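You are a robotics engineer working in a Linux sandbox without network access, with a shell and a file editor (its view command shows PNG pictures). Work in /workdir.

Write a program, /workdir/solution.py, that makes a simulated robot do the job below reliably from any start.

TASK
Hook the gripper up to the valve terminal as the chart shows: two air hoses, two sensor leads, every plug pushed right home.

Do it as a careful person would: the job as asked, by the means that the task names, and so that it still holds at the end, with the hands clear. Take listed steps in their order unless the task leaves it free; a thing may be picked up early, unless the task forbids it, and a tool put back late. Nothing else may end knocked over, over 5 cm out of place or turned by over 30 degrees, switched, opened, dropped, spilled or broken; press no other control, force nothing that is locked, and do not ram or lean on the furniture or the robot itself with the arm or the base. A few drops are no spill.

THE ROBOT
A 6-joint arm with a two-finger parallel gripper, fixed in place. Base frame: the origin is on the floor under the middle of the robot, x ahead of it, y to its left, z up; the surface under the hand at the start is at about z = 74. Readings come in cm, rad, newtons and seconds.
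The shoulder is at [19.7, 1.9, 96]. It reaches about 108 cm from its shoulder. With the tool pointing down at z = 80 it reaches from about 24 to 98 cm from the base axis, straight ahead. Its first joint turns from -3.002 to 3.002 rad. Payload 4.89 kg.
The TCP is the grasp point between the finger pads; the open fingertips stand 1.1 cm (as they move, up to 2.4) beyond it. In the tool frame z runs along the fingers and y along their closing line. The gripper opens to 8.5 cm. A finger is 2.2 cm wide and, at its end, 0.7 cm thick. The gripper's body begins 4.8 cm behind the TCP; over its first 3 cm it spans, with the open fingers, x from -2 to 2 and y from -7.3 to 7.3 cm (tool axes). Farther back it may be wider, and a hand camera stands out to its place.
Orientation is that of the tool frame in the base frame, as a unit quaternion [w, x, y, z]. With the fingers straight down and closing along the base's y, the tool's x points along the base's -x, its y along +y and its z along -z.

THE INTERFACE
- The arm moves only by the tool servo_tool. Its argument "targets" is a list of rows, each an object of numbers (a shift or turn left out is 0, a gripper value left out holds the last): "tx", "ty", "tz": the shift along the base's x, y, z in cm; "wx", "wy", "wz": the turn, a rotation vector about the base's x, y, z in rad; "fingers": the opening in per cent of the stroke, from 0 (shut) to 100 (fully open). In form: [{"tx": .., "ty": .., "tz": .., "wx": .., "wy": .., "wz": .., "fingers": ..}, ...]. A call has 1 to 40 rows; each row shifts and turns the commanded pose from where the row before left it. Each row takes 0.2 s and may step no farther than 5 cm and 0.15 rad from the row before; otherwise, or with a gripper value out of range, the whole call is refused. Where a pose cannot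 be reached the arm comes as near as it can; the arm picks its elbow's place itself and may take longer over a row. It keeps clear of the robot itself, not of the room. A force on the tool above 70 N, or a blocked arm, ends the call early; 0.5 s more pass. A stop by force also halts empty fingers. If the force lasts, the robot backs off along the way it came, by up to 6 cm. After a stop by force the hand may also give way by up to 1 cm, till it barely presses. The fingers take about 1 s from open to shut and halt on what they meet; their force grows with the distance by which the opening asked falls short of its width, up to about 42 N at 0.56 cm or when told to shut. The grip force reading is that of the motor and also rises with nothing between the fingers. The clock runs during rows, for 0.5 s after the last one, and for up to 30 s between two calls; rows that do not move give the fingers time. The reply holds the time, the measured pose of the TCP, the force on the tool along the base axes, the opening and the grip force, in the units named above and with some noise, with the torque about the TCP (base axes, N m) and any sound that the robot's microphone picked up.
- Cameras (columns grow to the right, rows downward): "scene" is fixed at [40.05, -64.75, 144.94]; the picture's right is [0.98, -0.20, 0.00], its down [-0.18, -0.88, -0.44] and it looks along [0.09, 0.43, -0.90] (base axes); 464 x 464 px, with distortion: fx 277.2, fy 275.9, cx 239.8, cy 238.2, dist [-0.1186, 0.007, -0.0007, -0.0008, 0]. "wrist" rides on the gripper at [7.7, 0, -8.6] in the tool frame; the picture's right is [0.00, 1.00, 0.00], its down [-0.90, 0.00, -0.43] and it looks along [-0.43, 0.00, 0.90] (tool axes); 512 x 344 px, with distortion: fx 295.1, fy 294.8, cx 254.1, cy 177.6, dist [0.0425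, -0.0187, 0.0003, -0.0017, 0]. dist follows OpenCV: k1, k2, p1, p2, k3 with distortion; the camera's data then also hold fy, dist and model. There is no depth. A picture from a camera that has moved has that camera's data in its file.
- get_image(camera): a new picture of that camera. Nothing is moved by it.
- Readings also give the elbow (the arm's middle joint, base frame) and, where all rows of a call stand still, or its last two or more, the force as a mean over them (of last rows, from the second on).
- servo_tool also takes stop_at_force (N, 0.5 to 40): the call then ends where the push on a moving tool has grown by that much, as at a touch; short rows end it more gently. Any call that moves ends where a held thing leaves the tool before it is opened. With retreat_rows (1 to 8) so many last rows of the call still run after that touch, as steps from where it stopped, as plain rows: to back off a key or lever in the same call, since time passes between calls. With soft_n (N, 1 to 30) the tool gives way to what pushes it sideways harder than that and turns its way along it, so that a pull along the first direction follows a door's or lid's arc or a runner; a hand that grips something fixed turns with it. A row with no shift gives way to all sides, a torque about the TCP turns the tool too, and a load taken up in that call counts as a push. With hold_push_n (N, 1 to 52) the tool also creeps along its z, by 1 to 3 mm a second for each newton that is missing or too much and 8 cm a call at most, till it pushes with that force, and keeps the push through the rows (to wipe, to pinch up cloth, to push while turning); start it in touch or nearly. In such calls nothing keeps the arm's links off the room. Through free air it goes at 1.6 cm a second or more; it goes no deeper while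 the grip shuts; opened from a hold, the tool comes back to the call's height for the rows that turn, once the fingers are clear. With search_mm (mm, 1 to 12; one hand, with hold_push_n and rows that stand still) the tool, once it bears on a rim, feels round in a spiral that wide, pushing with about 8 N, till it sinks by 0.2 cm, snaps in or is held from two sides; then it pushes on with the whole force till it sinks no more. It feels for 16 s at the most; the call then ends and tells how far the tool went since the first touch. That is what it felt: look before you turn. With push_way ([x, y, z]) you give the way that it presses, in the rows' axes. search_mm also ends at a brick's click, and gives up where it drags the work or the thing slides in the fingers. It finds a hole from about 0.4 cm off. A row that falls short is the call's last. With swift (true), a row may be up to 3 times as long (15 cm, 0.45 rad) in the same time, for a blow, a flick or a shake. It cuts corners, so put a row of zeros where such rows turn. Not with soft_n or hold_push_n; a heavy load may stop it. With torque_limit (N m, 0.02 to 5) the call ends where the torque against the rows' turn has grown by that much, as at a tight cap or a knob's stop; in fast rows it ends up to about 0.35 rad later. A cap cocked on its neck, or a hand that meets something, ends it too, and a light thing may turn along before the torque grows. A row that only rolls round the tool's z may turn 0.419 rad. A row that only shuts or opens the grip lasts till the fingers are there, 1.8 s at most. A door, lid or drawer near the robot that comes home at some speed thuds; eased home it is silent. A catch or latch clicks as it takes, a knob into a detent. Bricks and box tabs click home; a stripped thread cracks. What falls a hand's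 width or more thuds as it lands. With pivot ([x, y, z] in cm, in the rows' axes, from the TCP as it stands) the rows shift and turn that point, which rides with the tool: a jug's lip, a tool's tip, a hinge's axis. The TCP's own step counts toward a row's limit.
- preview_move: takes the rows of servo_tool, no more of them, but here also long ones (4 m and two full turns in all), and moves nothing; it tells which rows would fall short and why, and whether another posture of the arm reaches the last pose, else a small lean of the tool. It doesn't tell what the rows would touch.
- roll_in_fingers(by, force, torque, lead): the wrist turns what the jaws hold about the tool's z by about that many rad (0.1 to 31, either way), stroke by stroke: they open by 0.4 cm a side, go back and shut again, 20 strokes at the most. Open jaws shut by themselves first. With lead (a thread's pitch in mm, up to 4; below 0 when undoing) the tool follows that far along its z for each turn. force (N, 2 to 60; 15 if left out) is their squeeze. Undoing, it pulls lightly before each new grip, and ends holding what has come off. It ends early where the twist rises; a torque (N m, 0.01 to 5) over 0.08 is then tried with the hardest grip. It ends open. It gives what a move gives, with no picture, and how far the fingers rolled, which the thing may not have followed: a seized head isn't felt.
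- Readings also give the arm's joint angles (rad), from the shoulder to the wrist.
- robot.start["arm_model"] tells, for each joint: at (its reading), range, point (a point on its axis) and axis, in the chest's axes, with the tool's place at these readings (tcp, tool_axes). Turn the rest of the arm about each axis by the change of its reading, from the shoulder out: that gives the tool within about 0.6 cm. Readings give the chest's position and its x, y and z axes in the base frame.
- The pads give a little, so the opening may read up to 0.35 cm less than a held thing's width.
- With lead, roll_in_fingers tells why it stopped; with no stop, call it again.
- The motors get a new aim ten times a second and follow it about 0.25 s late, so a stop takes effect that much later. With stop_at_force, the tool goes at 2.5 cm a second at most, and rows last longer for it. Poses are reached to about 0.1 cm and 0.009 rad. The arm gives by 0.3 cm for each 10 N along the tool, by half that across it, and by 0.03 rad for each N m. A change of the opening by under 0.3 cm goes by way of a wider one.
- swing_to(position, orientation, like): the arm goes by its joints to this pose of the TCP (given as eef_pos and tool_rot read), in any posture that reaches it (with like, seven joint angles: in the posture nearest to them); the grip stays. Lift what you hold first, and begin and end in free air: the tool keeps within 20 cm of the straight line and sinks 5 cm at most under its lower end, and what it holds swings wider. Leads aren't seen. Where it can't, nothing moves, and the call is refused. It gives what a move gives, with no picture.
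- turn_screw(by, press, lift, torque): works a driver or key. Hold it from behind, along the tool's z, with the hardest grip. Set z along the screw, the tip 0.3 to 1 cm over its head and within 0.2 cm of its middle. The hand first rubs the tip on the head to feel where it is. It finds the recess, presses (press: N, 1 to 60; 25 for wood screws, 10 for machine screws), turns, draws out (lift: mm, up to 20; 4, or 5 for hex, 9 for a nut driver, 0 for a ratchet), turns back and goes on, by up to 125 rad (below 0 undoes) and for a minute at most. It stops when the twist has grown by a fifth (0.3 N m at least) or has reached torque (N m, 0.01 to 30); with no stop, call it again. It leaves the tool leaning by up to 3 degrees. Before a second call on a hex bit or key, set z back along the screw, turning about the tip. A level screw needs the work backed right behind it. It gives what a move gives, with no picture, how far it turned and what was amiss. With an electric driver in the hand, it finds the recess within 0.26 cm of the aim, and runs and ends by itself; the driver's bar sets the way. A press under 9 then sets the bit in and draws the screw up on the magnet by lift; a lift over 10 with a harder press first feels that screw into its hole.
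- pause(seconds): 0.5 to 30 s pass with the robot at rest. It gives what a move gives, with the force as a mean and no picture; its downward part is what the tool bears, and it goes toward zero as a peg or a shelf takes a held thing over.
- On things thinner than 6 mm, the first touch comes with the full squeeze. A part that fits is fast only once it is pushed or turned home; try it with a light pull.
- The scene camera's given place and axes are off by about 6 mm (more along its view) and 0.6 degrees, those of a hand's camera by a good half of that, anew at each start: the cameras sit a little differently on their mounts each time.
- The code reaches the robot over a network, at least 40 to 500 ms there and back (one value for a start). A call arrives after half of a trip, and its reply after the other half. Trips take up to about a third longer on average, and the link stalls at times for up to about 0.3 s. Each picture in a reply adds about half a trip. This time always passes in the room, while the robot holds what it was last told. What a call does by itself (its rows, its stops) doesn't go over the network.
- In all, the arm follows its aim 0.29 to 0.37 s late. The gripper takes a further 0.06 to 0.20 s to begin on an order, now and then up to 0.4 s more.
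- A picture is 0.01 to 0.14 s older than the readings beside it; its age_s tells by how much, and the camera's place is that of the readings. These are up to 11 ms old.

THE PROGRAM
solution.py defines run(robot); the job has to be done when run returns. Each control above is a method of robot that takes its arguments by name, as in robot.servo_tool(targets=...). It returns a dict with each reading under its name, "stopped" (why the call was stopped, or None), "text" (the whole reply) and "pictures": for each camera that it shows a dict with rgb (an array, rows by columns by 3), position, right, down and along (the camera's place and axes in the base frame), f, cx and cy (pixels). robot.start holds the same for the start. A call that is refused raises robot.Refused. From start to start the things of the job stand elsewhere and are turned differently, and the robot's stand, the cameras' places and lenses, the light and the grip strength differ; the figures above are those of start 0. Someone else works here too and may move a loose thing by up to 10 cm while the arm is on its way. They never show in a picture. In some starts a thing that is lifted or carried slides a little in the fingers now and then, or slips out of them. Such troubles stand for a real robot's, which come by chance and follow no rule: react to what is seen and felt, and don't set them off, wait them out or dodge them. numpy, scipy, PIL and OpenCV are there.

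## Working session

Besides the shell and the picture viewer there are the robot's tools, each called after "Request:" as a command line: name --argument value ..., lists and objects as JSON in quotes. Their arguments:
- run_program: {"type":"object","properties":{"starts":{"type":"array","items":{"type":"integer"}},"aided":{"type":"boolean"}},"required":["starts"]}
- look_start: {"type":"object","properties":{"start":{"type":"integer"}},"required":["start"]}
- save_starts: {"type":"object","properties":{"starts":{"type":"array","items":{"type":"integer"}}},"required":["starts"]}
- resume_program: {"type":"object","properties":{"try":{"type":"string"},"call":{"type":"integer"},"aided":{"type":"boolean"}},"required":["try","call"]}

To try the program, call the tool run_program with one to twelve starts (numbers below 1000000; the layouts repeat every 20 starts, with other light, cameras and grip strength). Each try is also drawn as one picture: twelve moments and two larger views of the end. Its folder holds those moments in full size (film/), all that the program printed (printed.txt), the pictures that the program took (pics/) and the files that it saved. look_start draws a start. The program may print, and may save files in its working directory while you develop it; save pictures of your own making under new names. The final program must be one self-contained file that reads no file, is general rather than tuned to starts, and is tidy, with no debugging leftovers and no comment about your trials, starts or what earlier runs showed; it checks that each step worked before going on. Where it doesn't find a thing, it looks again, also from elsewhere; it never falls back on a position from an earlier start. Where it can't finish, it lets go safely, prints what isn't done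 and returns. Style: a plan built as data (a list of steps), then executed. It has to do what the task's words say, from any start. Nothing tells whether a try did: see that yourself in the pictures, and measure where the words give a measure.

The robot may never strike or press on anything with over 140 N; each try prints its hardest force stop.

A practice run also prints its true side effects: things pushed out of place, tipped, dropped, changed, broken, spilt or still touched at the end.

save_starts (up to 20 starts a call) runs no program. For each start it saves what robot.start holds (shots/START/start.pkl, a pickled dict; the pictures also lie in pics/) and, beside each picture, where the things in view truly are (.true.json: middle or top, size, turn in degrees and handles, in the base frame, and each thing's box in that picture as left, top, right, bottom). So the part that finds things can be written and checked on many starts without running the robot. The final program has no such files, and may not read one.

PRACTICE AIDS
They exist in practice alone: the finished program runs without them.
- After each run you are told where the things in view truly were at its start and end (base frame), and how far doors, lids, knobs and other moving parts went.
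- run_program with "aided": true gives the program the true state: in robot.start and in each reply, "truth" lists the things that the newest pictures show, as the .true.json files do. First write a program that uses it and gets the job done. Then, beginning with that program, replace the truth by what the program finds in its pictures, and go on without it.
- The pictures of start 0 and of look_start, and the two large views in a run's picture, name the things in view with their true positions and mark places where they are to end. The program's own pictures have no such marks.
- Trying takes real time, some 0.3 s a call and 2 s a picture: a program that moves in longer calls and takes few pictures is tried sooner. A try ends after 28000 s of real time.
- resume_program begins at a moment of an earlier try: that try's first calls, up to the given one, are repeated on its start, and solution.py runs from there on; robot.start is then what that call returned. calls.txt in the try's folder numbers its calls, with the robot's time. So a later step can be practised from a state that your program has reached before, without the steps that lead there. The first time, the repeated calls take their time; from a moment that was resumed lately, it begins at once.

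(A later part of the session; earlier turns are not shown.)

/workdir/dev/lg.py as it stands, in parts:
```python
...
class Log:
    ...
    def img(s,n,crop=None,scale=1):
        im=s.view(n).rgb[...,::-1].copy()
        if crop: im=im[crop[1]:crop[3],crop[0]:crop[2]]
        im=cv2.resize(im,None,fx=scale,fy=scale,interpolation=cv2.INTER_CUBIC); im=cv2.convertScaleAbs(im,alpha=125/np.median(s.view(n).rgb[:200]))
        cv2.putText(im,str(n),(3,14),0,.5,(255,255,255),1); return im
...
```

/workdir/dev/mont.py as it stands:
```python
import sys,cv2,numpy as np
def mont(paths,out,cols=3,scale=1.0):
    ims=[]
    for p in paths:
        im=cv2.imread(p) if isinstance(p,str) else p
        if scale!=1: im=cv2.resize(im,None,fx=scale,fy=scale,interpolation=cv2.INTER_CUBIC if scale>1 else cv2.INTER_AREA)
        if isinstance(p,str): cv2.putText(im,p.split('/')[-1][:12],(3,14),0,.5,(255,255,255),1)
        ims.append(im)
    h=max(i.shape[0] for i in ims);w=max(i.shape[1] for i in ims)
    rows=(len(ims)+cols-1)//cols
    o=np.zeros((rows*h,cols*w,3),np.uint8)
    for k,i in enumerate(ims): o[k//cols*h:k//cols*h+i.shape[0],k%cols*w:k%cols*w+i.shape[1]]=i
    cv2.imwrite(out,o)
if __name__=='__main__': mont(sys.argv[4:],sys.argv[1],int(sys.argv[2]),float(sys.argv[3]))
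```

Request:
run_program --starts '[56,57,59,79,63,50,41,44]'

```text
start 56: the program ran to its end; ended at 732 s after 359 calls; force stops 0; side effects: none; picture: runs/019_start56/film.png
truly, at the start (base frame, cm): yellow sensor lead middle [83.6, -1.3, 74.3]; yellow plug middle [92.7, -12.0, 74.6], turned -149.0 degrees; yellow plug middle [88.5, -14.4, 74.6], turned -149.0 degrees; blue air hose middle [68.5, -8.7, 74.3]; blue plug middle [79.7, -13.1, 74.7], turned -123.0 degrees; blue plug middle [77.1, -17.1, 74.7], turned -123.0 degrees; red air hose middle [38.7, -31.4, 74.3]; red plug middle [44.3, -41.9, 74.7], turned -163.0 degrees; red plug middle [39.7, -43.3, 74.7], turned -163.0 degrees; green sensor lead middle [34.2, -56.0, 74.3]; green plug middle [46.2, -63.2, 74.6], turned -131.0 degrees; hook-up chart middle [80.7, -45.0, 92.8], turned -127.0 degrees
truly, at the end (base frame, cm): yellow sensor lead middle [52.8, -21.2, 77.0]; yellow plug middle [50.3, -39.2, 78.5], turned -135.0 degrees; yellow plug middle [70.0, -19.5, 78.5], turned 45.0 degrees; blue air hose middle [51.1, -23.0, 76.9]; blue plug middle [64.9, -24.6, 78.6], turned -135.0 degrees; blue plug middle [52.9, -36.6, 78.5], turned -135.0 degrees; red air hose middle [51.4, -22.2, 76.5]; red plug middle [62.3, -27.2, 78.5], turned -135.0 degrees; red plug middle [55.4, -34.1, 78.5], turned -135.0 degrees; green sensor lead middle [49.6, -23.4, 76.9]; green plug middle [67.4, -22.1, 78.5], turned -135.0 degrees; green plug middle [47.8, -41.7, 78.5], turned -135.0 degrees; hook-up chart middle [80.7, -45.0, 92.8], turned -127.0 degrees
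All eight plugs are home.

start 57: the program ran to its end; ended at 630 s after 308 calls; force stops 0; side effects: none; picture: runs/019_start57/film.png
truly, at the start (base frame, cm): yellow sensor lead middle [90.5, -8.2, 74.3]; yellow plug middle [91.2, -22.2, 74.6], turned -168.0 degrees; blue air hose middle [70.0, -18.0, 74.3]; blue plug middle [76.6, -28.0, 74.7], turned -157.0 degrees; blue plug middle [72.2, -29.8, 74.7], turned -157.0 degrees; red air hose middle [44.9, -47.4, 74.3]; green sensor lead middle [40.7, -73.3, 74.3]
truly, at the end (base frame, cm): yellow sensor lead middle [63.0, -31.8, 76.9]; yellow plug middle [60.9, -49.8, 78.5], turned -135.0 degrees; yellow plug middle [80.6, -30.1, 78.5], turned 45.0 degrees; blue air hose middle [61.8, -33.5, 76.5]; blue plug middle [75.5, -35.2, 78.5], turned -135.0 degrees; blue plug middle [63.5, -47.2, 78.5], turned -136.0 degrees; red air hose middle [63.1, -32.3, 76.3]; red plug middle [72.9, -37.8, 78.5], turned -135.0 degrees; red plug middle [66.0, -44.7, 78.5], turned -135.0 degrees; green sensor lead middle [61.8, -36.9, 77.9]; green plug middle [78.0, -32.7, 78.5], turned -134.0 degrees; green plug middle [58.4, -52.3, 78.5], turned -136.0 degrees; hook-up chart middle [97.2, -57.5, 92.8], turned -129.0 degrees
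All eight plugs are home.

start 59: the program ran to its end; ended at 556 s after 286 calls; force stops 0; side effects: none; picture: runs/019_start59/film.png
truly, at the start (base frame, cm): yellow sensor lead middle [67.7, -10.8, 74.3]; yellow plug middle [79.7, -17.9, 74.6], turned -131.0 degrees; yellow plug middle [76.6, -21.6, 74.6], turned -131.0 degrees; blue air hose middle [52.6, -15.0, 74.3]; blue plug middle [60.6, -24.0, 74.7], turned -150.0 degrees; blue plug middle [56.4, -26.4, 74.7], turned -150.0 degrees; red air hose middle [28.6, -29.4, 74.3]; red plug middle [34.1, -40.0, 74.7], turned -164.0 degrees; red plug middle [29.5, -41.3, 74.7], turned -164.0 degrees; green sensor lead middle [10.0, -57.3, 74.3]; green plug middle [23.9, -58.8, 74.6], turned -106.0 degrees; green plug middle [22.6, -63.4, 74.6], turned -106.0 degrees; hook-up chart middle [73.8, -51.3, 92.8], turned -132.0 degrees
truly, at the end (base frame, cm): yellow sensor lead middle [44.8, -28.4, 76.3]; yellow plug middle [62.9, -26.6, 78.5], turned -134.0 degrees; yellow plug middle [43.3, -46.2, 78.5], turned -135.0 degrees; blue air hose middle [44.0, -30.0, 76.9]; blue plug middle [57.8, -31.7, 78.5], turned -134.0 degrees; blue plug middle [45.8, -43.7, 78.5], turned -136.0 degrees; red air hose middle [44.1, -29.4, 76.5]; red plug middle [55.3, -34.2, 78.5], turned -135.0 degrees; red plug middle [48.3, -41.1, 78.5], turned -135.0 degrees; green sensor lead middle [42.6, -30.5, 76.5]; green plug middle [60.4, -29.1, 78.5], turned -135.0 degrees; green plug middle [40.7, -48.8, 78.5], turned -135.0 degrees; hook-up chart middle [73.8, -51.3, 92.8], turned -132.0 degrees
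All eight plugs are home.

start 79: the program ran to its end; ended at 525 s after 286 calls; force stops 0; side effects: none; picture: runs/019_start79/film.png
truly, at the start (base frame, cm): yellow sensor lead middle [67.7, -10.8, 74.3]; yellow plug middle [79.7, -17.9, 74.6], turned -131.0 degrees; yellow plug middle [76.6, -21.6, 74.6], turned -131.0 degrees; blue air hose middle [52.6, -15.0, 74.3]; blue plug middle [60.6, -24.0, 74.7], turned -150.0 degrees; blue plug middle [56.4, -26.4, 74.7], turned -150.0 degrees; red air hose middle [28.6, -29.4, 74.3]; red plug middle [34.1, -40.0, 74.7], turned -164.0 degrees; red plug middle [29.5, -41.3, 74.7], turned -164.0 degrees; green sensor lead middle [10.0, -57.3, 74.3]; green plug middle [23.9, -58.8, 74.6], turned -106.0 degrees; green plug middle [22.6, -63.4, 74.6], turned -106.0 degrees; hook-up chart middle [73.8, -51.3, 92.8], turned -132.0 degrees
truly, at the end (base frame, cm): yellow sensor lead middle [44.8, -28.4, 76.3]; yellow plug middle [62.9, -26.6, 78.5], turned -134.0 degrees; yellow plug middle [43.3, -46.2, 78.5], turned -135.0 degrees; blue air hose middle [44.0, -29.9, 76.9]; blue plug middle [57.8, -31.7, 78.5], turned -135.0 degrees; blue plug middle [45.8, -43.7, 78.5], turned -136.0 degrees; red air hose middle [44.2, -29.3, 76.5]; red plug middle [55.3, -34.2, 78.5], turned -135.0 degrees; red plug middle [48.3, -41.1, 78.5], turned -135.0 degrees; green sensor lead middle [42.7, -30.5, 76.6]; green plug middle [60.4, -29.1, 78.5], turned -134.0 degrees; green plug middle [40.7, -48.8, 78.5], turned -136.0 degrees; hook-up chart middle [73.8, -51.3, 92.8], turned -132.0 degrees
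All eight plugs are home.

start 63: the program ran to its end; ended at 913 s after 466 calls; force stops 0; side effects: none; picture: runs/019_start63/film.png
truly, at the start (base frame, cm): yellow sensor lead middle [68.2, -1.9, 74.3]; yellow plug middle [77.7, -12.1, 74.6], turned -147.0 degrees; yellow plug middle [73.7, -14.8, 74.7], turned -147.0 degrees; blue air hose middle [69.0, -10.7, 74.4]; blue plug middle [73.6, -21.8, 74.7], turned -167.0 degrees; blue plug middle [68.9, -22.8, 74.7], turned -171.0 degrees; red air hose middle [25.2, -39.0, 74.4]; red plug middle [32.9, -48.1, 74.7], turned -151.0 degrees; red plug middle [28.7, -50.4, 74.7], turned -152.0 degrees; green sensor lead middle [25.7, -48.6, 74.3]; green plug middle [37.4, -56.3, 74.6], turned -133.0 degrees; green plug middle [34.1, -59.8, 74.6], turned -133.0 degrees
truly, at the end (base frame, cm): yellow sensor lead middle [46.4, -31.2, 79.5]; yellow plug middle [43.3, -46.2, 78.5], turned 44.0 degrees; yellow plug middle [62.9, -26.6, 78.5], turned -136.0 degrees; blue air hose middle [45.9, -31.0, 77.8]; blue plug middle [45.8, -43.7, 78.5], turned -136.0 degrees; blue plug middle [57.8, -31.7, 78.5], turned 45.0 degrees; red air hose middle [43.6, -30.1, 76.0]; red plug middle [55.3, -34.2, 78.5], turned -135.0 degrees; red plug middle [48.4, -41.1, 78.5], turned -135.0 degrees; green sensor lead middle [42.6, -30.6, 76.5]; green plug middle [60.4, -29.1, 78.5], turned -135.0 degrees; green plug middle [40.7, -48.8, 78.5], turned -135.0 degrees; hook-up chart middle [77.6, -53.3, 92.8], turned -145.0 degrees
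trying again: the fingers met something on their way down
trying again: the fingers met something on their way down
trying again: the fingers met something on their way down
trying again: the yellow plug did not lie flat, so it is laid down and taken anew
All eight plugs are home.

start 50: the program ran to its end; ended at 631 s after 314 calls; force stops 0; side effects: none; picture: runs/019_start50/film.png
truly, at the start (base frame, cm): yellow sensor lead middle [84.2, -11.1, 74.3]; yellow plug middle [92.6, -19.4, 74.6], turned -115.0 degrees; yellow plug middle [90.5, -23.7, 74.6], turned -115.0 degrees; blue air hose middle [71.4, -14.8, 74.3]; blue plug middle [83.4, -14.4, 74.7], turned -99.0 degrees; blue plug middle [82.6, -19.1, 74.7], turned -99.0 degrees; red air hose middle [38.9, -43.3, 74.3]; green sensor lead middle [37.3, -73.7, 74.3]
truly, at the end (base frame, cm): yellow sensor lead middle [59.9, -29.2, 78.2]; yellow plug middle [57.4, -46.2, 78.5], turned -135.0 degrees; yellow plug middle [77.1, -26.6, 78.5], turned -136.0 degrees; blue air hose middle [57.9, -30.7, 76.8]; blue plug middle [71.9, -31.6, 78.4], turned -133.0 degrees; blue plug middle [60.0, -43.7, 78.6], turned -136.0 degrees; red air hose middle [58.1, -29.5, 76.5]; red plug middle [69.4, -34.2, 78.5], turned -135.0 degrees; red plug middle [62.5, -41.1, 78.5], turned -135.0 degrees; green sensor lead middle [56.5, -31.0, 77.5]; green plug middle [54.9, -48.8, 78.5], turned 45.0 degrees; green plug middle [74.5, -29.1, 78.5], turned -135.0 degrees; hook-up chart middle [89.3, -51.2, 92.8], turned -132.0 degrees
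All eight plugs are home.

start 41: the program ran to its end; ended at 938 s after 442 calls; force stops 0; side effects: none; picture: runs/019_start41/film.png
truly, at the start (base frame, cm): yellow sensor lead middle [88.6, -0.6, 74.3]; yellow plug middle [94.9, -13.1, 74.6], turned -163.0 degrees; yellow plug middle [90.3, -14.5, 74.6], turned -163.0 degrees; blue air hose middle [71.6, -5.0, 74.3]; blue plug middle [79.4, -14.2, 74.7], turned -151.0 degrees; blue plug middle [75.2, -16.5, 74.7], turned -151.0 degrees; red air hose middle [39.6, -51.0, 74.3]; green sensor lead middle [20.4, -43.0, 74.3]; green plug middle [33.3, -48.4, 74.6], turned -122.0 degrees; green plug middle [30.8, -52.4, 74.6], turned -122.0 degrees
truly, at the end (base frame, cm): yellow sensor lead middle [55.5, -23.7, 78.0]; yellow plug middle [70.0, -19.5, 78.6], turned -135.0 degrees; yellow plug middle [50.4, -39.1, 78.5], turned -137.0 degrees; blue air hose middle [50.9, -23.1, 76.9]; blue plug middle [64.8, -24.6, 78.5], turned -134.0 degrees; blue plug middle [52.9, -36.6, 78.5], turned -136.0 degrees; red air hose middle [52.8, -21.3, 76.5]; red plug middle [62.3, -27.2, 78.5], turned -135.0 degrees; red plug middle [55.4, -34.1, 78.5], turned -135.0 degrees; green sensor lead middle [49.7, -23.5, 76.4]; green plug middle [67.4, -22.1, 78.5], turned -135.0 degrees; green plug middle [47.8, -41.7, 78.5], turned -136.0 degrees; hook-up chart middle [86.9, -42.9, 92.8], turned -144.0 degrees
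trying again: the fingers met something on their way down
trying again: the fingers met something on their way down
trying again: the fingers met something on their way down
trying again: the fingers met something on their way down
trying again: the fingers met something on their way down
trying again: the fingers met something on their way down
All eight plugs are home.

start 44: the program ran to its end; ended at 618 s after 285 calls; force stops 0; side effects: none; picture: runs/019_start44/film.png
truly, at the start (base frame, cm): yellow sensor lead middle [79.5, -16.2, 74.3]; yellow plug middle [89.1, -24.2, 74.6], turned -118.0 degrees; blue air hose middle [58.3, -8.2, 74.3]; blue plug middle [70.2, -7.7, 74.7], turned -99.0 degrees; blue plug middle [69.5, -12.4, 74.7], turned -99.0 degrees; red air hose middle [27.8, -39.2, 74.3]; red plug middle [39.7, -40.4, 74.7], turned -107.0 degrees; red plug middle [38.3, -45.0, 74.7], turned -107.0 degrees; green sensor lead middle [28.9, -54.8, 74.3]
truly, at the end (base frame, cm): yellow sensor lead middle [52.7, -20.7, 76.6]; yellow plug middle [70.0, -19.5, 78.5], turned -135.0 degrees; yellow plug middle [50.4, -39.2, 78.5], turned -135.0 degrees; blue air hose middle [50.9, -23.1, 76.8]; blue plug middle [64.9, -24.6, 78.5], turned -135.0 degrees; blue plug middle [52.9, -36.6, 78.5], turned -136.0 degrees; red air hose middle [50.8, -22.6, 76.4]; red plug middle [62.4, -27.2, 78.5], turned -135.0 degrees; red plug middle [55.4, -34.1, 78.5], turned -135.0 degrees; green sensor lead middle [50.1, -24.9, 78.0]; green plug middle [47.8, -41.7, 78.5], turned 45.0 degrees; green plug middle [67.4, -22.0, 78.5], turned -135.0 degrees; hook-up chart middle [76.4, -54.1, 92.8], turned -130.0 degrees
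All eight plugs are home.
```

```bash
cd /workdir && dev/sum.sh '019_*' 10
```

```text
== 019_start41: rc 
  r(-3,-24)h-8>CLOSE#11 + [-7,-26] h7 !! close_on 77.3 the fingers met something on their way down !! pick 77.3 the fingers met something on their way down
  r(-3,-24)h-10>CLOSE#16 + [-6,-26] h5 !! close_on 98.1 the fingers met something on their way down !! pick 98.1 the fingers met something on their way down
  r(-3,-24)h-10>CLOSE#21 + [-6,-26] h4 tow [-4,-23] h-10 lean10 roll0 open2.6 by [-5,3] !! close_on 118.3 the fingers met something on their way down !! tow 118.3 the fingers met something on their way down
  r(-3,-24)h-10>CLOSE#25 + [-6,-26] h4 !! close_on 138.6 the fingers met something on their way down !! pick 138.6 the fingers met something on their way down
  r(-3,-24)h-10>CLOSE#30 + [-6,-26] h4 !! close_on 159.3 the fingers met something on their way down !! pick 159.3 the fingers met something on their way down
 rc r✓ r✓ bt b✓ b✓ 
  y(9,34)h-26>IN1#89 + [12,38] h-24 tow [7,41] h-10 CABLE lean0 roll0 open2.4 by [-20,-1] g0.39/4N
  y(9,34)h-27>IN1#94 + [-10,36] h-47 tow [8,35] h-27 lean30 roll0 open2.6 by [-14,-1] g1.5
 y✓ 
  ... 3 more
== 019_start44: r✓ r✓ b✓ b✓ yc y✓ y✓ gt 
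  g(-10,-30)h68>S2#68 + [7,-32] h18 tow [6,-32] h18 lean10 roll0 open2.6 by [-13,-4] g1.48
 g✓ g✓
== 019_start50: r✓ r✓ b✓ b✓ 
  y(6,27)h18>IN1#46 + [5,32] h19 tow [4,32] h19 lean10 roll0 open2.6 by [-13,-5] g1.47
  y(-3,22)h-24>IN1#51 + [6,27] h15 tow [5,27] h15 lean20 roll0 open2.6 by [-11,3] g1.47
 y✓ y✓ gt gt g✓ g✓
== 019_start56: r(-4,-18)h-30>CLOSE#6 + [-6,-22] h-29 tow [-4,-18] h-30 lean20 roll0 open2.6 by [-3,2] g1.6
 r✓ r✓ bt 
  b(-1,22)h21>B#36 + [-6,26] h18 tow [-1,22] h-19 lean0 roll0 open4.4 by [-6,-2] g1.59
 b✓ b✓ 
  y(8,32)h-13>IN1#57 + [9,37] h-12 tow [8,37] h-12 lean20 roll0 open2.6 by [-16,-6] g1.45
  y(-6,30)h-60>IN1#62 + [8,32] h-14 tow [7,33] h-14 lean30 roll0 open2.6 by [-11,3] g1.53
 y✓ y✓ gt gc g✓ g✓
== 019_start57: r✓ r✓ b✓ 
  b(-9,11)h37>OPEN#42 g1.62 stop 247.8 [-2.53,8.55,6.72] w 1.62 F [-1.3,0.8,-0.3] ['the tool went since the first touch: [0.41,-0.44,0.18]'] it sank and bears NOSNAP#49 6.0s [-0.23,0.05,0.37] SNAP STRAIGHTENED
 yc yt y✓ y✓ gt g✓ g✓
== 019_start59: r✓ r✓ b✓ b✓ 
  y(5,29)h4>IN1#50 + [4,34] h5 tow [4,34] h5 lean10 roll0 open2.6 by [-11,-1] g1.45
  y(5,29)h4>IN1#55 + [-7,33] h-16 tow [4,29] h4 lean10 roll0 open2.6 by [-14,-1] g1.47
 y✓ y✓ g✓ g✓
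== 019_start63: r✓ 
  r(-10,-25,z1.0 r3)h-80>A#14 tow [-10,-25] h-80 by [-1,8] g1.4
 r✓ bt 
  b(-14,26)h-46>B#36 + [-11,29] h-20 !! close_on 222.2 the fingers met something on their way down !! pick 222.2 the fingers met something on their way down
  b(-14,26)h-46>B#41 + [-11,29] h-19 g1.61 ez0.23 SNAP
  b(-12,19,z1.0 r-6)h75>OPEN#49 tow [-12,19] h75 by [3,-3] !! close_on 305.8 the fingers met something on their way down !! tow 305.8 the fingers met something on their way down
  b(-12,19,z1.1 r9)h79>OPEN#53 tow [-12,19] h79 by [3,-2] g1.41 ez0.28
 b✓ yc 
  y(-8,18)h73>IN1#75 + [-11,19] h82 tow [-9,19] h73 by [-7,-3] !! close_on 447.4 the fingers met something on their way down !! tow 447.4 the fingers met something on their way down
 yc yc yc yc y✓ 
  ... 5 more
== 019_start79: r✓ r✓ b✓ b✓ 
  y(5,29)h4>IN1#50 + [4,34] h5 tow [4,34] h5 lean10 roll0 open2.6 by [-11,-1] g1.49
  y(5,29)h3>IN1#55 + [-7,33] h-15 tow [4,29] h3 lean10 roll0 open2.6 by [-14,-1] g1.45
 y✓ y✓ g✓ g✓
```

```bash
cd /workdir && sed -n 1,22p runs/019_start41/log.txt | cut -c1-170; grep -n "met some" -B3 runs/019_start41/log.txt | tail -5 | cut -c1-170; cd dev; python3 - <<'E'
from lg import *
L=Log('019_start41')
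ims=[L.img(n) for n in (7,12,15,17,20,22)]
cv2.imwrite('../v/a.png',np.vstack([np.hstack(ims[i:i+3]) for i in (0,3)]))
E
```

```text
t27 find red [10.2, -25.4, 0.7] h16 r0 -> CLOSE pics [6]
   + [12.0, -30.0] h15
   tow [4.0, -31.0] h-1 CABLE by [-19.0, 6.0]
   grip 0.5/10N err [-0.02, 0.08, 0.04] F [0.9, 0.4, 0.7] pic 10
t65 find red [-3.1, -23.5, 0.7] h-8 r0 -> CLOSE pics [11]
   + [-7.0, -26.0] h7
   !! close_on 77.3 the fingers met something on their way down
   !! pick 77.3 the fingers met something on their way down
t86 find red [-3.3, -23.5, 0.7] h-10 r0 -> CLOSE pics [16]
   + [-6.0, -26.0] h5
   !! close_on 98.1 the fingers met something on their way down
   !! pick 98.1 the fingers met something on their way down
t107 find red [-3.3, -23.5, 0.7] h-10 r0 -> CLOSE pics [21]
   + [-6.0, -26.0] h4
   tow [-4.0, -23.0] h-10 lean10 roll0 open2.6 by [-5.0, 3.0]
   !! close_on 118.3 the fingers met something on their way down
   !! tow 118.3 the fingers met something on their way down
t127 find red [-3.3, -23.5, 0.7] h-10 r0 -> CLOSE pics [25]
   + [-6.0, -26.0] h4
   !! close_on 138.6 the fingers met something on their way down
   !! pick 138.6 the fingers met something on their way down
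t147 find red [-3.3, -23.5, 0.7] h-10 r0 -> CLOSE pics [30]
64-   press True 5.9s off [0.27, -0.01, 0.07] w 1.32 pic 106
65-t681 find yellow [-19.6, -2.1, 1.0] h113 r-8 -> S1 pics [123]
66-   tow [-20.0, -2.0] h293 by [8.0, -18.0]
67:   !! close_on 694.6 the fingers met something on their way down
68:   !! tow 694.6 the fingers met something on their way down
```

View /workdir/v/a.png

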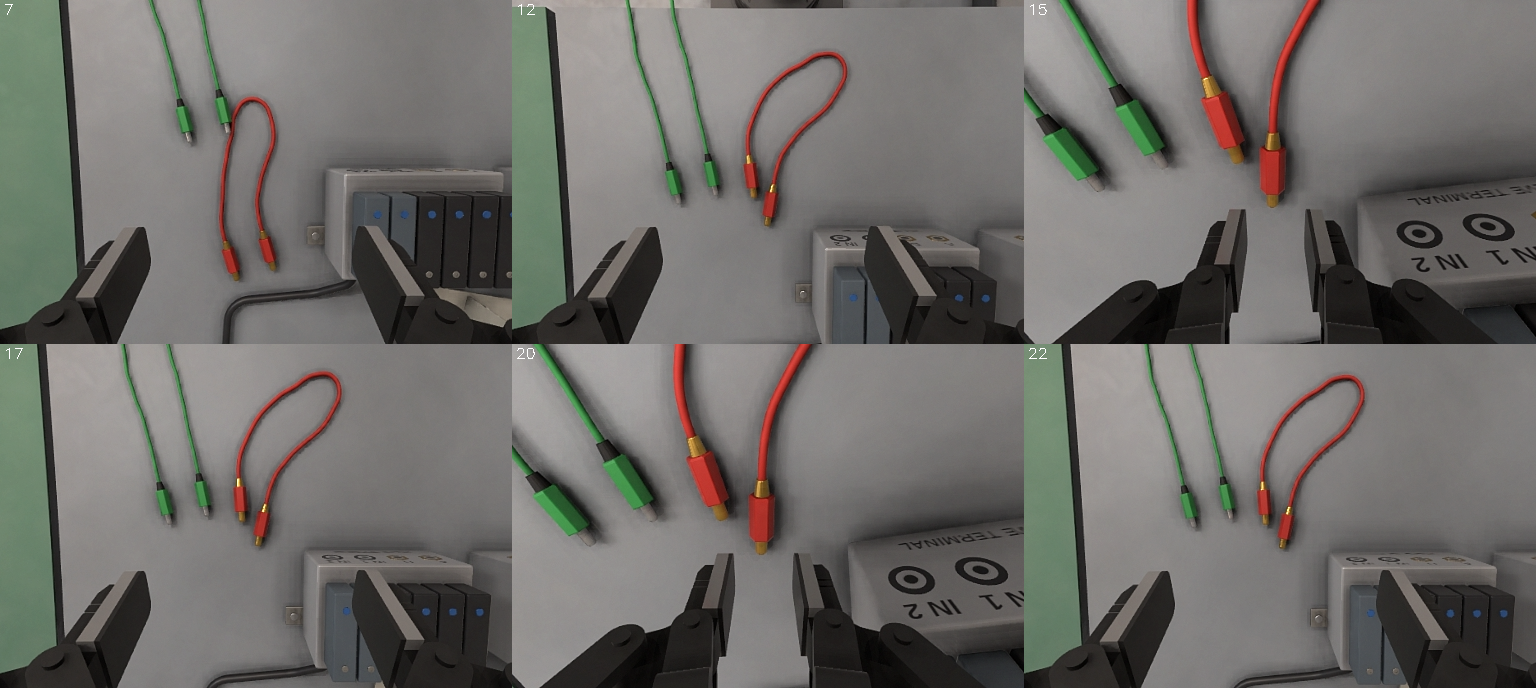

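```bash
cd /workdir && wc -l src/*.py && cat src/a_head.py src/b_geom.py src/c_ports.py
```

```text
  107 src/a_head.py
  140 src/b_geom.py
  124 src/c_ports.py
  160 src/d_leads.py
  168 src/e_hand.py
  412 src/f_job.py
 1111 total
"""Hooks the gripper up to the valve terminal: two air hoses and two sensor leads.

The wrist camera finds the ports and the plugs. Each plug is picked from the table, pushed into
its port and tried with a light pull. A plug that the hand cannot get at is first towed into the
open by its cable. Lengths are in cm and angles in degrees; heights count from the table top.
"""

import functools
import itertools

import cv2
import numpy as np
from scipy import ndimage
from scipy.optimize import least_squares
from scipy.spatial.transform import Rotation

# The chart: each lead's colour and the two ports that it joins.
CHART = {
    "red": ("CLOSE", "A"),
    "blue": ("OPEN", "B"),
    "yellow": ("S1", "IN 1"),
    "green": ("S2", "IN 2"),
}

# Each step is a method of Job with its arguments.
PLAN = [
    ("survey",),
    ("connect", "red"),
    ("connect", "blue"),
    ("connect", "yellow"),
    ("connect", "green"),
    ("inspect",),
]

# The port faces, each read from left to right.
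BLOCKS = {
    "gripper": (("S1", "sensor"), ("S2", "sensor"), ("OPEN", "air"), ("CLOSE", "air")),
    "terminal": (("A", "air"), ("B", "air"), ("IN 1", "sensor"), ("IN 2", "sensor")),
}
PORT_PITCH = 3.6
PORT_HEIGHT = 4.5

# Hue and saturation of each lead, seen against the grey of the table.
COLOURS = {"red": (3, 1.2), "blue": (-141, 0.8), "yellow": (46, 1.05), "green": (127, 0.7)}

PLUG_LENGTH = 3.0
PLUG_RADIUS = 0.75
PLUG_REST = 0.68
BOOT_LENGTH = 1.0
PIN_LENGTH = 1.3

# What the hand keeps away from, in the bench frame: x from and to, y from and to, top.
FIXTURES = [
    (0.0, 11.0, -18.0, 18.0, 7.8),     # both blocks
    (4.5, 9.5, -21.0, 21.0, 1.5),      # their lugs
    (1.0, 11.0, -17.5, -3.0, 13.0),    # the valves
    (1.5, 11.0, 5.5, 15.0, 20.0),      # the gripper's cylinder and jaws
    (10.0, 60.0, -27.0, 32.0, 45.0),   # the chart
    (15.0, 60.0, -32.0, -17.0, 2.0),   # the supply cable
    (-40.0, 60.0, 49.0, 90.0, 90.0),   # the wall
]

# The open strip of table in front of the blocks, where plugs are towed and laid down.
STRIP_X = (-17.0, -7.0)
STRIP_Y = (-38.0, 38.0)

TABLE = 74.0
UP = np.array([0.0, 0.0, 1.0])
FINGERS_DOWN = np.diag([-1.0, 1.0, -1.0])

# The arm: a point on its first joint's axis, and how far its wrist stands beside that axis.
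FIRST_JOINT = np.array([6.0, 0.0, 0.0])
WRIST_OFFSET = 13.8

# The hand: its stroke, its shut fingers' reach beyond the TCP and its camera.
STROKE = 8.5
FINGER_REACH = 2.38
FINGER_HALF_WIDTH = 1.1
FINGER_THICKNESS = 0.7
CAMERA_AT = np.array([7.7, 0.0, -8.6])
CAMERA_LEAN = 25.4
HAND_MARGIN = 0.6

# How a plug is held. At the ports before the gripper's jaws the hand leans more, to clear them.
GRASP_LEAN = 4.0
GRASP_LEAN_AT = {"S2": 12.0, "OPEN": 12.0}
GRASP_BEHIND = 0.4
PLUG_OPENING = 2.6
CABLE_OPENING = 1.6
CABLE_CLOSING = 0.26

# Heights of the TCP: to look down from, to pass over everything, and to carry a plug.
LOOK_HEIGHT = 26.0
PASS_HEIGHT = 23.0
CARRY_HEIGHT = 10.5

# Forces in N: that tell a touch, that end a careful move, that push a plug home, and that try it.
TOUCH_FORCE = 3.0
GUARD_FORCE = 7.0
PUSH_FORCE = 20.0
PULL_FORCE = 4.0


class Trouble(Exception):
    """A step did not work out."""


# ---------------------------------------------------------------- geometry

def level(heading):
    """The level unit vector of a heading."""
    return np.array([np.cos(np.radians(heading)), np.sin(np.radians(heading)), 0.0])


def heading_of(vector):
    return float(np.degrees(np.arctan2(vector[1], vector[0])))


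def wrap(angle):
    return (angle + 180.0) % 360.0 - 180.0


def unit(vectors):
    return vectors / np.maximum(np.linalg.norm(vectors, axis=-1, keepdims=True), 1e-9)


def distance(a, b):
    return float(np.linalg.norm(a - b))


def ramp(values, low, high):
    """0 at `low`, 1 at `high` and level beyond them."""
    return np.clip((values - low) / (high - low), 0.0, 1.0)


def level_axes(heading):
    return np.column_stack([level(heading), level(heading + 90), UP])


def tool_axes(heading, lean, roll=0.0):
    """Fingers down, leaning toward the heading and rolled to its left; the camera behind them."""
    return Rotation.from_euler("ZXY", [heading, roll, -lean], degrees=True).as_matrix() @ FINGERS_DOWN


def attitude_of(axes):
    heading, roll, pitch = Rotation.from_matrix(axes @ FINGERS_DOWN).as_euler("ZXY", degrees=True)
    return np.array([heading, -pitch, roll])


def aimed_at(point, heading, lean, away):
    """The tool's position that puts a point in the middle of the wrist picture."""
    sight = tool_axes(heading, lean + CAMERA_LEAN)[:, 2]
    return point - away * sight - tool_axes(heading, lean) @ CAMERA_AT


def peak(score):
    """Row and column of a map's maximum, to a fraction of a cell."""
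    index = np.unravel_index(np.argmax(score), score.shape)
    place = np.array(index, float)
    for axis, line in enumerate((score[:, index[1]], score[index[0]])):
        i = index[axis]
        if 0 < i < len(line) - 1:
            bend = line[i - 1] - 2 * line[i] + line[i + 1]
            place[axis] += 0.5 * (line[i - 1] - line[i + 1]) / min(bend, -1e-9)
    return place


class Frame:
    """Level axes on the table top, given by their origin and heading in the base frame."""

    def __init__(self, x=0.0, y=0.0, heading=0.0):
        self.origin, self.axes = np.array([x, y, TABLE]), level_axes(heading)

    def point(self, in_base):
        return (np.asarray(in_base, float) - self.origin) @ self.axes

    def to_base(self, way):
        return self.axes @ way


class View:
    """A picture with its camera; `mount` corrects the camera's given place and axes."""

    def __init__(self, picture, frame, mount=np.zeros(6)):
        self.picture = picture
        self.rgb = picture["rgb"]
        self.hidden = np.zeros(self.rgb.shape[:2], bool)
        given = np.array([picture["right"], picture["down"], picture["along"]], float) @ frame.axes
        self.position = frame.point(picture["position"]) + mount[:3] @ given
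        self.axes = Rotation.from_rotvec(mount[3:]).as_matrix() @ given
        self.focal = np.array([picture["f"], picture.get("fy", picture["f"])])
        self.middle = np.array([picture["cx"], picture["cy"]])
        self.dist = np.asarray(picture.get("dist", np.zeros(5)), float)

    def project(self, points):
        """Pixels of points; far outside the picture for those that it cannot show."""
        local = (np.asarray(points) - self.position) @ self.axes.T
        depth = np.maximum(local[..., 2], 1e-3)
        x, y = local[..., 0] / depth, local[..., 1] / depth
        r2 = x * x + y * y
        k1, k2, p1, p2, k3 = self.dist
        radial = 1 + r2 * (k1 + r2 * (k2 + r2 * k3))
        bent = np.stack([x * radial + 2 * p1 * x * y + p2 * (r2 + 2 * x * x),
                         y * radial + p1 * (r2 + 2 * y * y) + 2 * p2 * x * y], -1)
        return np.where((r2 < 2.2)[..., None], bent * self.focal + self.middle, -1e3)

    def rays(self, pixels):
        if len(pixels) == 0:
            return np.zeros((0, 3))
        matrix = np.array([[self.focal[0], 0, self.middle[0]], [0, self.focal[1], self.middle[1]], [0, 0, 1]])
        flat = cv2.undistortPoints(np.asarray(pixels, float).reshape(-1, 1, 2), matrix, self.dist)[:, 0]
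        return unit(np.column_stack([flat, np.ones(len(flat))]) @ self.axes)

    def on_table(self, pixels):
        rays = self.rays(pixels)
        return self.position - rays * (self.position[2] / np.minimum(rays[:, 2], -1e-3))[:, None]

    def sample(self, image, points, outside=0.0):
        """An image's values at an array of points."""
        pixels = self.project(points).astype(np.float32).reshape(-1, points.shape[-2], 2)
        values = cv2.remap(image, pixels, None, cv2.INTER_LINEAR,
                           borderMode=cv2.BORDER_CONSTANT, borderValue=(outside,) * 4)
        return values.reshape(points.shape[:-1] + image.shape[2:])

    def hides(self, points, spots, radius):
        """Which points fall, in this picture, on balls round the spots."""
        offsets = spots - self.position
        along = unit(points - self.position) @ offsets.T
        return np.any((offsets ** 2).sum(axis=1) - along ** 2 < radius ** 2, axis=1)

    def cover(self):
        """How fully each lead's colour covers each pixel; NaN where the fingers hide it."""
        light = cv2.GaussianBlur(self.rgb.astype(np.float32), (0, 0), 0.5)
        rows, columns = light.shape[:2]
        light /= np.median(light[:2 * rows // 3, columns // 4:-columns // 4], axis=(0, 1)) + 1e-3
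        red, green, blue = cv2.split(light)
        u, v = red - 0.5 * (green + blue), 0.866 * (green - blue)
        hue, saturation = np.degrees(np.arctan2(v, u)), np.hypot(u, v) / (light.mean(-1) + 0.15)
        layers = {name: ramp(saturation, 0.2, 0.75 * full) * ramp(np.abs(wrap(hue - own)), 22, 14)
                  for name, (own, full) in COLOURS.items()}
        layers["yellow"] *= ramp(hue, 39.5, 43.0)  # brass is a little redder
        cover = np.dstack(list(layers.values())).astype(np.float32)
        cover[self.hidden] = np.nan
        return cover


# ------------------------------------------------------------------- ports

class Block:
    """A row of four ports; `heading` points into the face."""

    def __init__(self, name, middle, heading):
        self.name, self.middle, self.heading = name, np.asarray(middle, float), float(heading)
        self.inward, self.left = level(heading), level(heading + 90)
        self.kinds = dict(BLOCKS[name])
        self.ports = {port: self.middle + self.left * PORT_PITCH * (1.5 - i)
                      for i, (port, _) in enumerate(BLOCKS[name])}


def bench_bearing(view):
    """The heading from the base toward the leads' colours in a picture, or None."""
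    bearings = []
    for layer in np.moveaxis(view.cover, -1, 0):
        places = view.on_table(np.argwhere(layer > 0.5)[:, ::-1])
        places = places[(places[:, 0] > 0) & (np.linalg.norm(places, axis=1) < 105)]
        if len(places) >= 10:
            bearings.append(heading_of(np.median(places, axis=0)))
    return (min(bearings) + max(bearings)) / 2 if len(bearings) > 1 else None


def port_pattern(kind, across, up):
    """1 where a port is dark in blue light (its hole and its ring or hexagon), else 0."""
    radius = np.hypot(across, up)
    if kind == "sensor":
        return ((radius < 0.35) | ((radius > 0.78) & (radius < 1.15))).astype(np.float32)
    hexagon = np.maximum(np.abs(across), 0.5 * np.abs(across) + 0.866 * np.abs(up))
    return ((radius < 0.45) | ((hexagon > 0.68) & (hexagon < 1.0))).astype(np.float32)


def find_blocks(view, heading, cell=0.2):
    """Searches one picture for both rows of ports, on faces turned roughly toward the camera."""
    ahead, left = level(heading), level(heading + 90)
    along, across = np.meshgrid(np.arange(12, 80, cell), np.arange(-48, 48, cell), indexing="ij")
    grid = view.position * [1, 1, 0] + along[..., None] * ahead + across[..., None] * left
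    light = np.log(view.rgb.astype(np.float32) + 8)
    darkness, warmth = -light[..., 2], light[..., 0] - light[..., 2]
    spots = [(0.0, 0.0, 4.0)]
    for radius, weight in ((0.58, -0.5), (0.92, 0.5), (1.4, -0.5)):
        spots += [(radius * np.cos(a), radius * np.sin(a), weight) for a in np.arange(8) * np.pi / 4]
    weights = np.array([w for _, _, w in spots])
    weights = unit(weights - weights.mean())
    heights = sorted({round(up, 3) for _, up, _ in spots})
    layers = {h: view.sample(darkness, grid + UP * (PORT_HEIGHT + h), np.nan) for h in heights}
    brass = sum(view.sample(warmth, grid + UP * (PORT_HEIGHT + h)) for h in (-0.9, 0.9)) / 2

    def shifted(image, turn, by):
        way = level(turn + 90) * by / cell
        matrix = np.float32([[1, 0, way[1]], [0, 1, way[0]]])
        return cv2.warpAffine(image, matrix, image.shape[::-1], flags=cv2.INTER_LINEAR | cv2.WARP_INVERSE_MAP)

    best = {}
    for turn in range(-48, 49, 3):
        samples = np.array([shifted(layers[round(up, 3)], turn, side) for side, up, _ in spots])
        samples -= samples.mean(0)
        match = np.nan_to_num(np.tensordot(weights, samples, 1) / np.sqrt((samples ** 2).sum(0) + 0.05))
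        match = cv2.dilate(match.astype(np.float32), np.ones((2, 2)))
        offsets = PORT_PITCH * (1.5 - np.arange(4))
        row = np.array([shifted(match, turn, by) for by in offsets])
        tint = np.array([shifted(brass, turn, by) for by in offsets])
        score = 0.5 * row.mean(0) + 0.5 * row.min(0)
        for name, ports in BLOCKS.items():
            air = np.array([kind == "air" for _, kind in ports])
            typed = np.where(tint[air].min(0) > tint[~air].max(0) + 0.1, score, 0)
            index = np.unravel_index(np.argmax(typed), typed.shape)
            if typed[index] > best.get(name, (0.4,))[0]:
                best[name] = (typed[index], Block(name, grid[index] + UP * PORT_HEIGHT, heading + turn))
    return {name: block for name, (_, block) in best.items()}


def sight_port(view, block, port, reach, cell=0.04):
    """The pixel of a port's middle if it shows plainly within `reach` of its supposed place."""
    def square(half):
        steps = np.arange(-round(half / cell), round(half / cell) + 1) * cell
        return np.meshgrid(steps, steps)

    middle, kind = block.ports[port], block.kinds[port]
    across, up = square(1.4 + reach)
    patch = view.sample(view.rgb[..., 2].astype(np.float32),
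                        middle + across[..., None] * block.left + up[..., None] * UP, np.nan)
    if np.isnan(patch).any():
        return None
    blur = 0.9 * distance(middle, view.position) / view.focal[0] / cell
    pattern = cv2.GaussianBlur(port_pattern(kind, *square(1.4)), (0, 0), blur)
    score = cv2.matchTemplate(-patch, pattern, cv2.TM_CCOEFF_NORMED)
    if score.max() < 0.8:
        return None
    rise, shift = (peak(score) - (len(score) - 1) / 2) * cell
    return view.project(middle + shift * block.left + rise * UP)


def calibrate(pictures, frame, blocks):
    """Fits the blocks' places and the wrist camera's mounting to the ports in several pictures."""
    names = list(blocks)

    def unpack(x):
        return {name: Block(name, [*x[7 + 3 * i:9 + 3 * i], x[6]], x[9 + 3 * i]) for i, name in enumerate(names)}

    def misfit(x, sightings):
        fitted, views = unpack(x), [View(picture, frame, x[:6]) for picture in pictures]
        errors = [views[i].project(fitted[name].ports[port]) - pixel for i, name, port, pixel in sightings]
        priors = [x[:3] / 0.4, x[3:6] / 0.008, [(x[6] - PORT_HEIGHT) / 0.05]]
        return np.concatenate([np.ravel(errors) / 0.25, *priors])

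    x = np.concatenate([np.zeros(6), [PORT_HEIGHT], *[[*b.middle[:2], b.heading] for b in blocks.values()]])
    for reach in (1.2, 0.5):
        sightings = []
        for i, picture in enumerate(pictures):
            view = View(picture, frame, x[:6])
            for name, block in unpack(x).items():
                seen = {port: sight_port(view, block, port, reach) for port in block.ports}
                sightings += [(i, name, port, pixel) for port, pixel in seen.items() if pixel is not None]
        if any(sum(s[1] == name for s in sightings) < 3 for name in names):
            raise Trouble("the ports do not show plainly")
        x = least_squares(misfit, x, args=(sightings,), loss="soft_l1", x_scale="jac").x
    if np.median(np.abs(misfit(x, sightings))) > 2:
        raise Trouble("the pictures of the ports do not agree")
    return unpack(x), x[:6]
```

```bash
cd /workdir && cat src/d_leads.py
```

```text
# ------------------------------------------------------------------- leads

class Plug:
    """A plug's body: its middle, the heading of its pin and the angle by which the pin rises."""

    def __init__(self, colour, middle, heading, rise=0.0):
        self.colour, self.middle = colour, np.array(middle, float)
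        self.heading, self.rise = float(wrap(heading)), float(rise)
        self.way = np.cos(np.radians(rise)) * level(heading) + np.sin(np.radians(rise)) * UP

    def ahead(self, length):
        return self.middle + length * self.way

    def shifted(self, by):
        return Plug(self.colour, self.middle + by, self.heading, self.rise)

    def reversed(self):
        return Plug(self.colour, self.middle, self.heading + 180, -self.rise)

    def settled(self):
        """The plug flat on the table, if that is how it seems to lie."""
        if self.middle[2] > PLUG_REST + 0.3:
            return self
        return Plug(self.colour, [*self.middle[:2], PLUG_REST], self.heading)

    def beyond_outline(self, eye, rays, length=PLUG_LENGTH, radius=PLUG_RADIUS):
        """How far each ray passes outside the body; below zero for rays that meet it."""
        across = np.cross(rays, self.way)
        sine = np.maximum(np.linalg.norm(across, axis=1), 0.3)
        cosine, offset = rays @ self.way, eye - self.middle
        aside = np.abs(across @ offset) / sine
        along = (offset @ self.way - cosine * (rays @ offset)) / sine
        end_face = np.abs(cosine) * np.sqrt(np.maximum(radius ** 2 - aside ** 2, 0.01))
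        return np.maximum(aside - radius, np.abs(along) - sine * length / 2 - end_face)

    def surroundings(self, view):
        """The rays round the body, their cover by its colour, and how far no other hides it."""
        half = int(3.0 * view.focal[0] / distance(self.middle, view.position))
        steps = np.arange(-half, half + 1, 1 + half // 35)
        pixels = np.rint(view.project(self.middle)).astype(int) + np.dstack(np.meshgrid(steps, steps)).reshape(-1, 2)
        pixels = pixels[np.all((pixels >= 0) & (pixels < view.rgb.shape[1::-1]), axis=1)]
        pixels = pixels[~view.hidden[pixels[:, 1], pixels[:, 0]]]
        cover = view.cover[pixels[:, 1], pixels[:, 0]]
        own = cover[:, list(COLOURS).index(self.colour)]
        return view.rays(pixels), own, ramp(cover.sum(axis=1) - own, 0.5, 0.1)

    def likeness(self, view):
        """Near 1 if a picture shows this body with little of its colour round it; NaN if hidden."""
        rays, own, bare = self.surroundings(view)
        beyond = self.beyond_outline(view.position, rays)
        inside, ring = bare * (beyond < -0.1), (beyond > 0.15) & (beyond < 0.6)
        if inside.sum() < 0.8 * (view.focal[0] / distance(self.middle, view.position)) ** 2 / 4 or not ring.any():
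            return np.nan
        return float(np.average(own, weights=inside) - 1.5 * own[ring].mean())

    def fitted(self, views):
        """The pose nearby whose outline agrees best with the pictures."""
        data = [(view.position, *self.surroundings(view)) for view in views]
        first = np.array([*self.middle, self.heading, self.rise, PLUG_LENGTH - 0.15, PLUG_RADIUS])
        leeway = np.array([1.0, 1.0, 0.5, 20.0, 8.0, 0.1, 0.04])

        def misfit(x):
            plug = Plug(self.colour, x[:3], *x[3:5])
            errors = [bare * (ramp(plug.beyond_outline(eye, rays, *x[5:]), 0.16, -0.16) - own)
                      for eye, rays, own, bare in data]
            return np.concatenate([*errors, 0.5 * (x - first) / leeway])

        x = least_squares(misfit, first, loss="soft_l1", f_scale=0.5, x_scale=leeway, max_nfev=25).x
        return Plug(self.colour, x[:3], *x[3:5])


class Scan:
    """The space over a part of the table, filled where several pictures agree on a lead."""

    CELL = np.array([0.2, 0.2, 0.5])
    LOW, HIGH = np.array([-30.0, -22.0, 0.25]), np.array([20.0, 22.0, 8.0])

    def __init__(self, views, y):
        self.views = views
        self.corner = self.LOW + [0.0, y, 0.0]
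        counts = np.ceil((self.HIGH - self.LOW) / self.CELL).astype(int)
        grid = self.corner + np.moveaxis(np.indices(counts), 0, -1) * self.CELL
        covers = np.array([view.sample(view.cover, grid.swapaxes(0, 2), np.nan).swapaxes(0, 2) for view in views])
        seen = np.isfinite(covers).sum(axis=0)
        self.mean = np.where(seen > 1, np.nansum(covers, axis=0) / np.maximum(seen, 1), 0).astype(np.float32)
        self.solid = np.where(seen > 1, np.fmin.reduce(covers), 0)
        self.points = {colour: grid[self.solid[..., i] > 0.2] for i, colour in enumerate(COLOURS)}

    def filled(self, colour, points):
        """How surely a colour fills the space at each point."""
        cells = np.moveaxis((points - self.corner) / self.CELL, -1, 0).copy()
        cells[2] = np.maximum(cells[2], 0)
        return ndimage.map_coordinates(self.solid[..., list(COLOURS).index(colour)], cells, order=1)

    def plugs(self, colour):
        """The plugs of a colour, the plainest first."""
        found = []
        for guess in self.thick_places(colour):
            if any(distance(guess.middle, plug.middle) < 1.3 for _, plug in found):
                continue
            plug = guess.fitted(self.views).fitted(self.views)
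            likeness = [value for value in map(plug.likeness, self.views) if np.isfinite(value)]
            twice = any(distance(plug.middle, other.middle) < 1.3 for _, other in found)
            if len(likeness) > 1 and min(likeness) > 0.45 and plug.middle[2] > 0.2 and not twice:
                found.append((np.mean(likeness), max(plug, plug.reversed(), key=self.cable_behind).settled()))
        return [plug for _, plug in sorted(found, key=lambda entry: -entry[0])]

    def thick_places(self, colour):
        """Rough poses where a colour forms a patch of a plug's size."""
        own = self.mean[..., 1:13, list(COLOURS).index(colour)]
        evidence = own - ramp(self.mean[..., 1:13, :].sum(axis=-1), 1, 0)
        offsets = (np.moveaxis(np.indices((25, 25, 1)), 0, -1)[:, :, 0] - [12, 12, 0]) * self.CELL
        headings, scores = np.arange(0, 180, 15), []
        for heading in headings:
            along, aside, _ = np.moveaxis(np.abs(offsets @ level_axes(heading)), -1, 0)
            beyond = np.maximum(along - PLUG_LENGTH / 2, aside - PLUG_RADIUS)
            inside, ring = np.float32(beyond < -0.1), np.float32((beyond > 0.2) & (beyond < 0.7))
            scores.append(cv2.filter2D(evidence, -1, inside / inside.sum()) - cv2.filter2D(own, -1, ring / ring.sum()))
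        score, turn = np.max(scores, axis=0), np.argmax(scores, axis=0)
        cells = np.argwhere((score > 0.15) & (score == ndimage.maximum_filter(score, (9, 9, 7))))
        cells = sorted(map(tuple, cells), key=lambda cell: -score[cell])[:6]
        return [Plug(colour, self.corner + np.add(cell, [0, 0, 1]) * self.CELL, headings[turn[cell]]) for cell in cells]

    def cable_behind(self, plug):
        """How plainly a cable leaves the plug's rear end."""
        lengths = PLUG_LENGTH / 2 + BOOT_LENGTH + np.arange(0.1, 1.4, 0.2)
        spread = np.array(list(itertools.product([0], (-0.3, 0, 0.3), (-0.5, 0, 0.4)))) @ level_axes(plug.heading).T
        points = np.array([plug.ahead(-length) for length in lengths])[:, None] + spread
        return float(self.filled(plug.colour, points).max(axis=1).mean())

    def trace(self, plug, length=26):
        """Points on the plug's cable, 1 cm apart, from its boot as far as it can be followed."""
        points, heading = [plug.ahead(-PLUG_LENGTH / 2 - BOOT_LENGTH)], plug.heading + 180
        turns, rises = np.arange(-48, 49, 4), np.arange(-0.8, 0.81, 0.2)
        lost = 0
        while len(points) <= length and lost < 3:
            ways = np.array([[level(heading + turn) + rise * UP for rise in rises] for turn in turns])
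            probes = points[-1] + ways[..., None, :] * np.array([0.5, 1.0, 1.0, 1.5, 2.0])[:, None]
            filled = self.filled(plug.colour, probes).mean(axis=-1)
            score = filled - (turns[:, None] / 150) ** 2 - 0.1 * np.abs(rises) - 0.05 * (probes[..., 1, 2] < 0.1)
            best = np.unravel_index(np.argmax(score), score.shape)
            lost = lost + 1 if filled[best] < 0.12 else 0
            heading += turns[best[0]]
            points.append(np.maximum(points[-1] + ways[best], [-np.inf, -np.inf, 0.2]))
        return np.array(points[:len(points) - lost])

    def clutter(self, plug, cable):
        """The points of all leads, but for those that are this plug or this stretch of cable."""
        body = [plug.ahead(length) for length in np.arange(-1.2, 1.3, 0.3)]
        ends = [plug.ahead(length) for length in (-2.4, -2.1, -1.8, 1.8, 2.1, 2.4)]
        line = np.vstack([cable, (cable[1:] + cable[:-1]) / 2])
        kept = []
        for colour, points in self.points.items():
            known = [(body, 1.15), (ends, 0.8)] + [(line, 0.7)] * (colour == plug.colour)
            explained = sum(np.any([view.hides(points, np.array(spots), radius) for spots, radius in known], axis=0).astype(int)
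                            for view in self.views)
            kept.append(points[explained < 2])
        return np.concatenate(kept)
```

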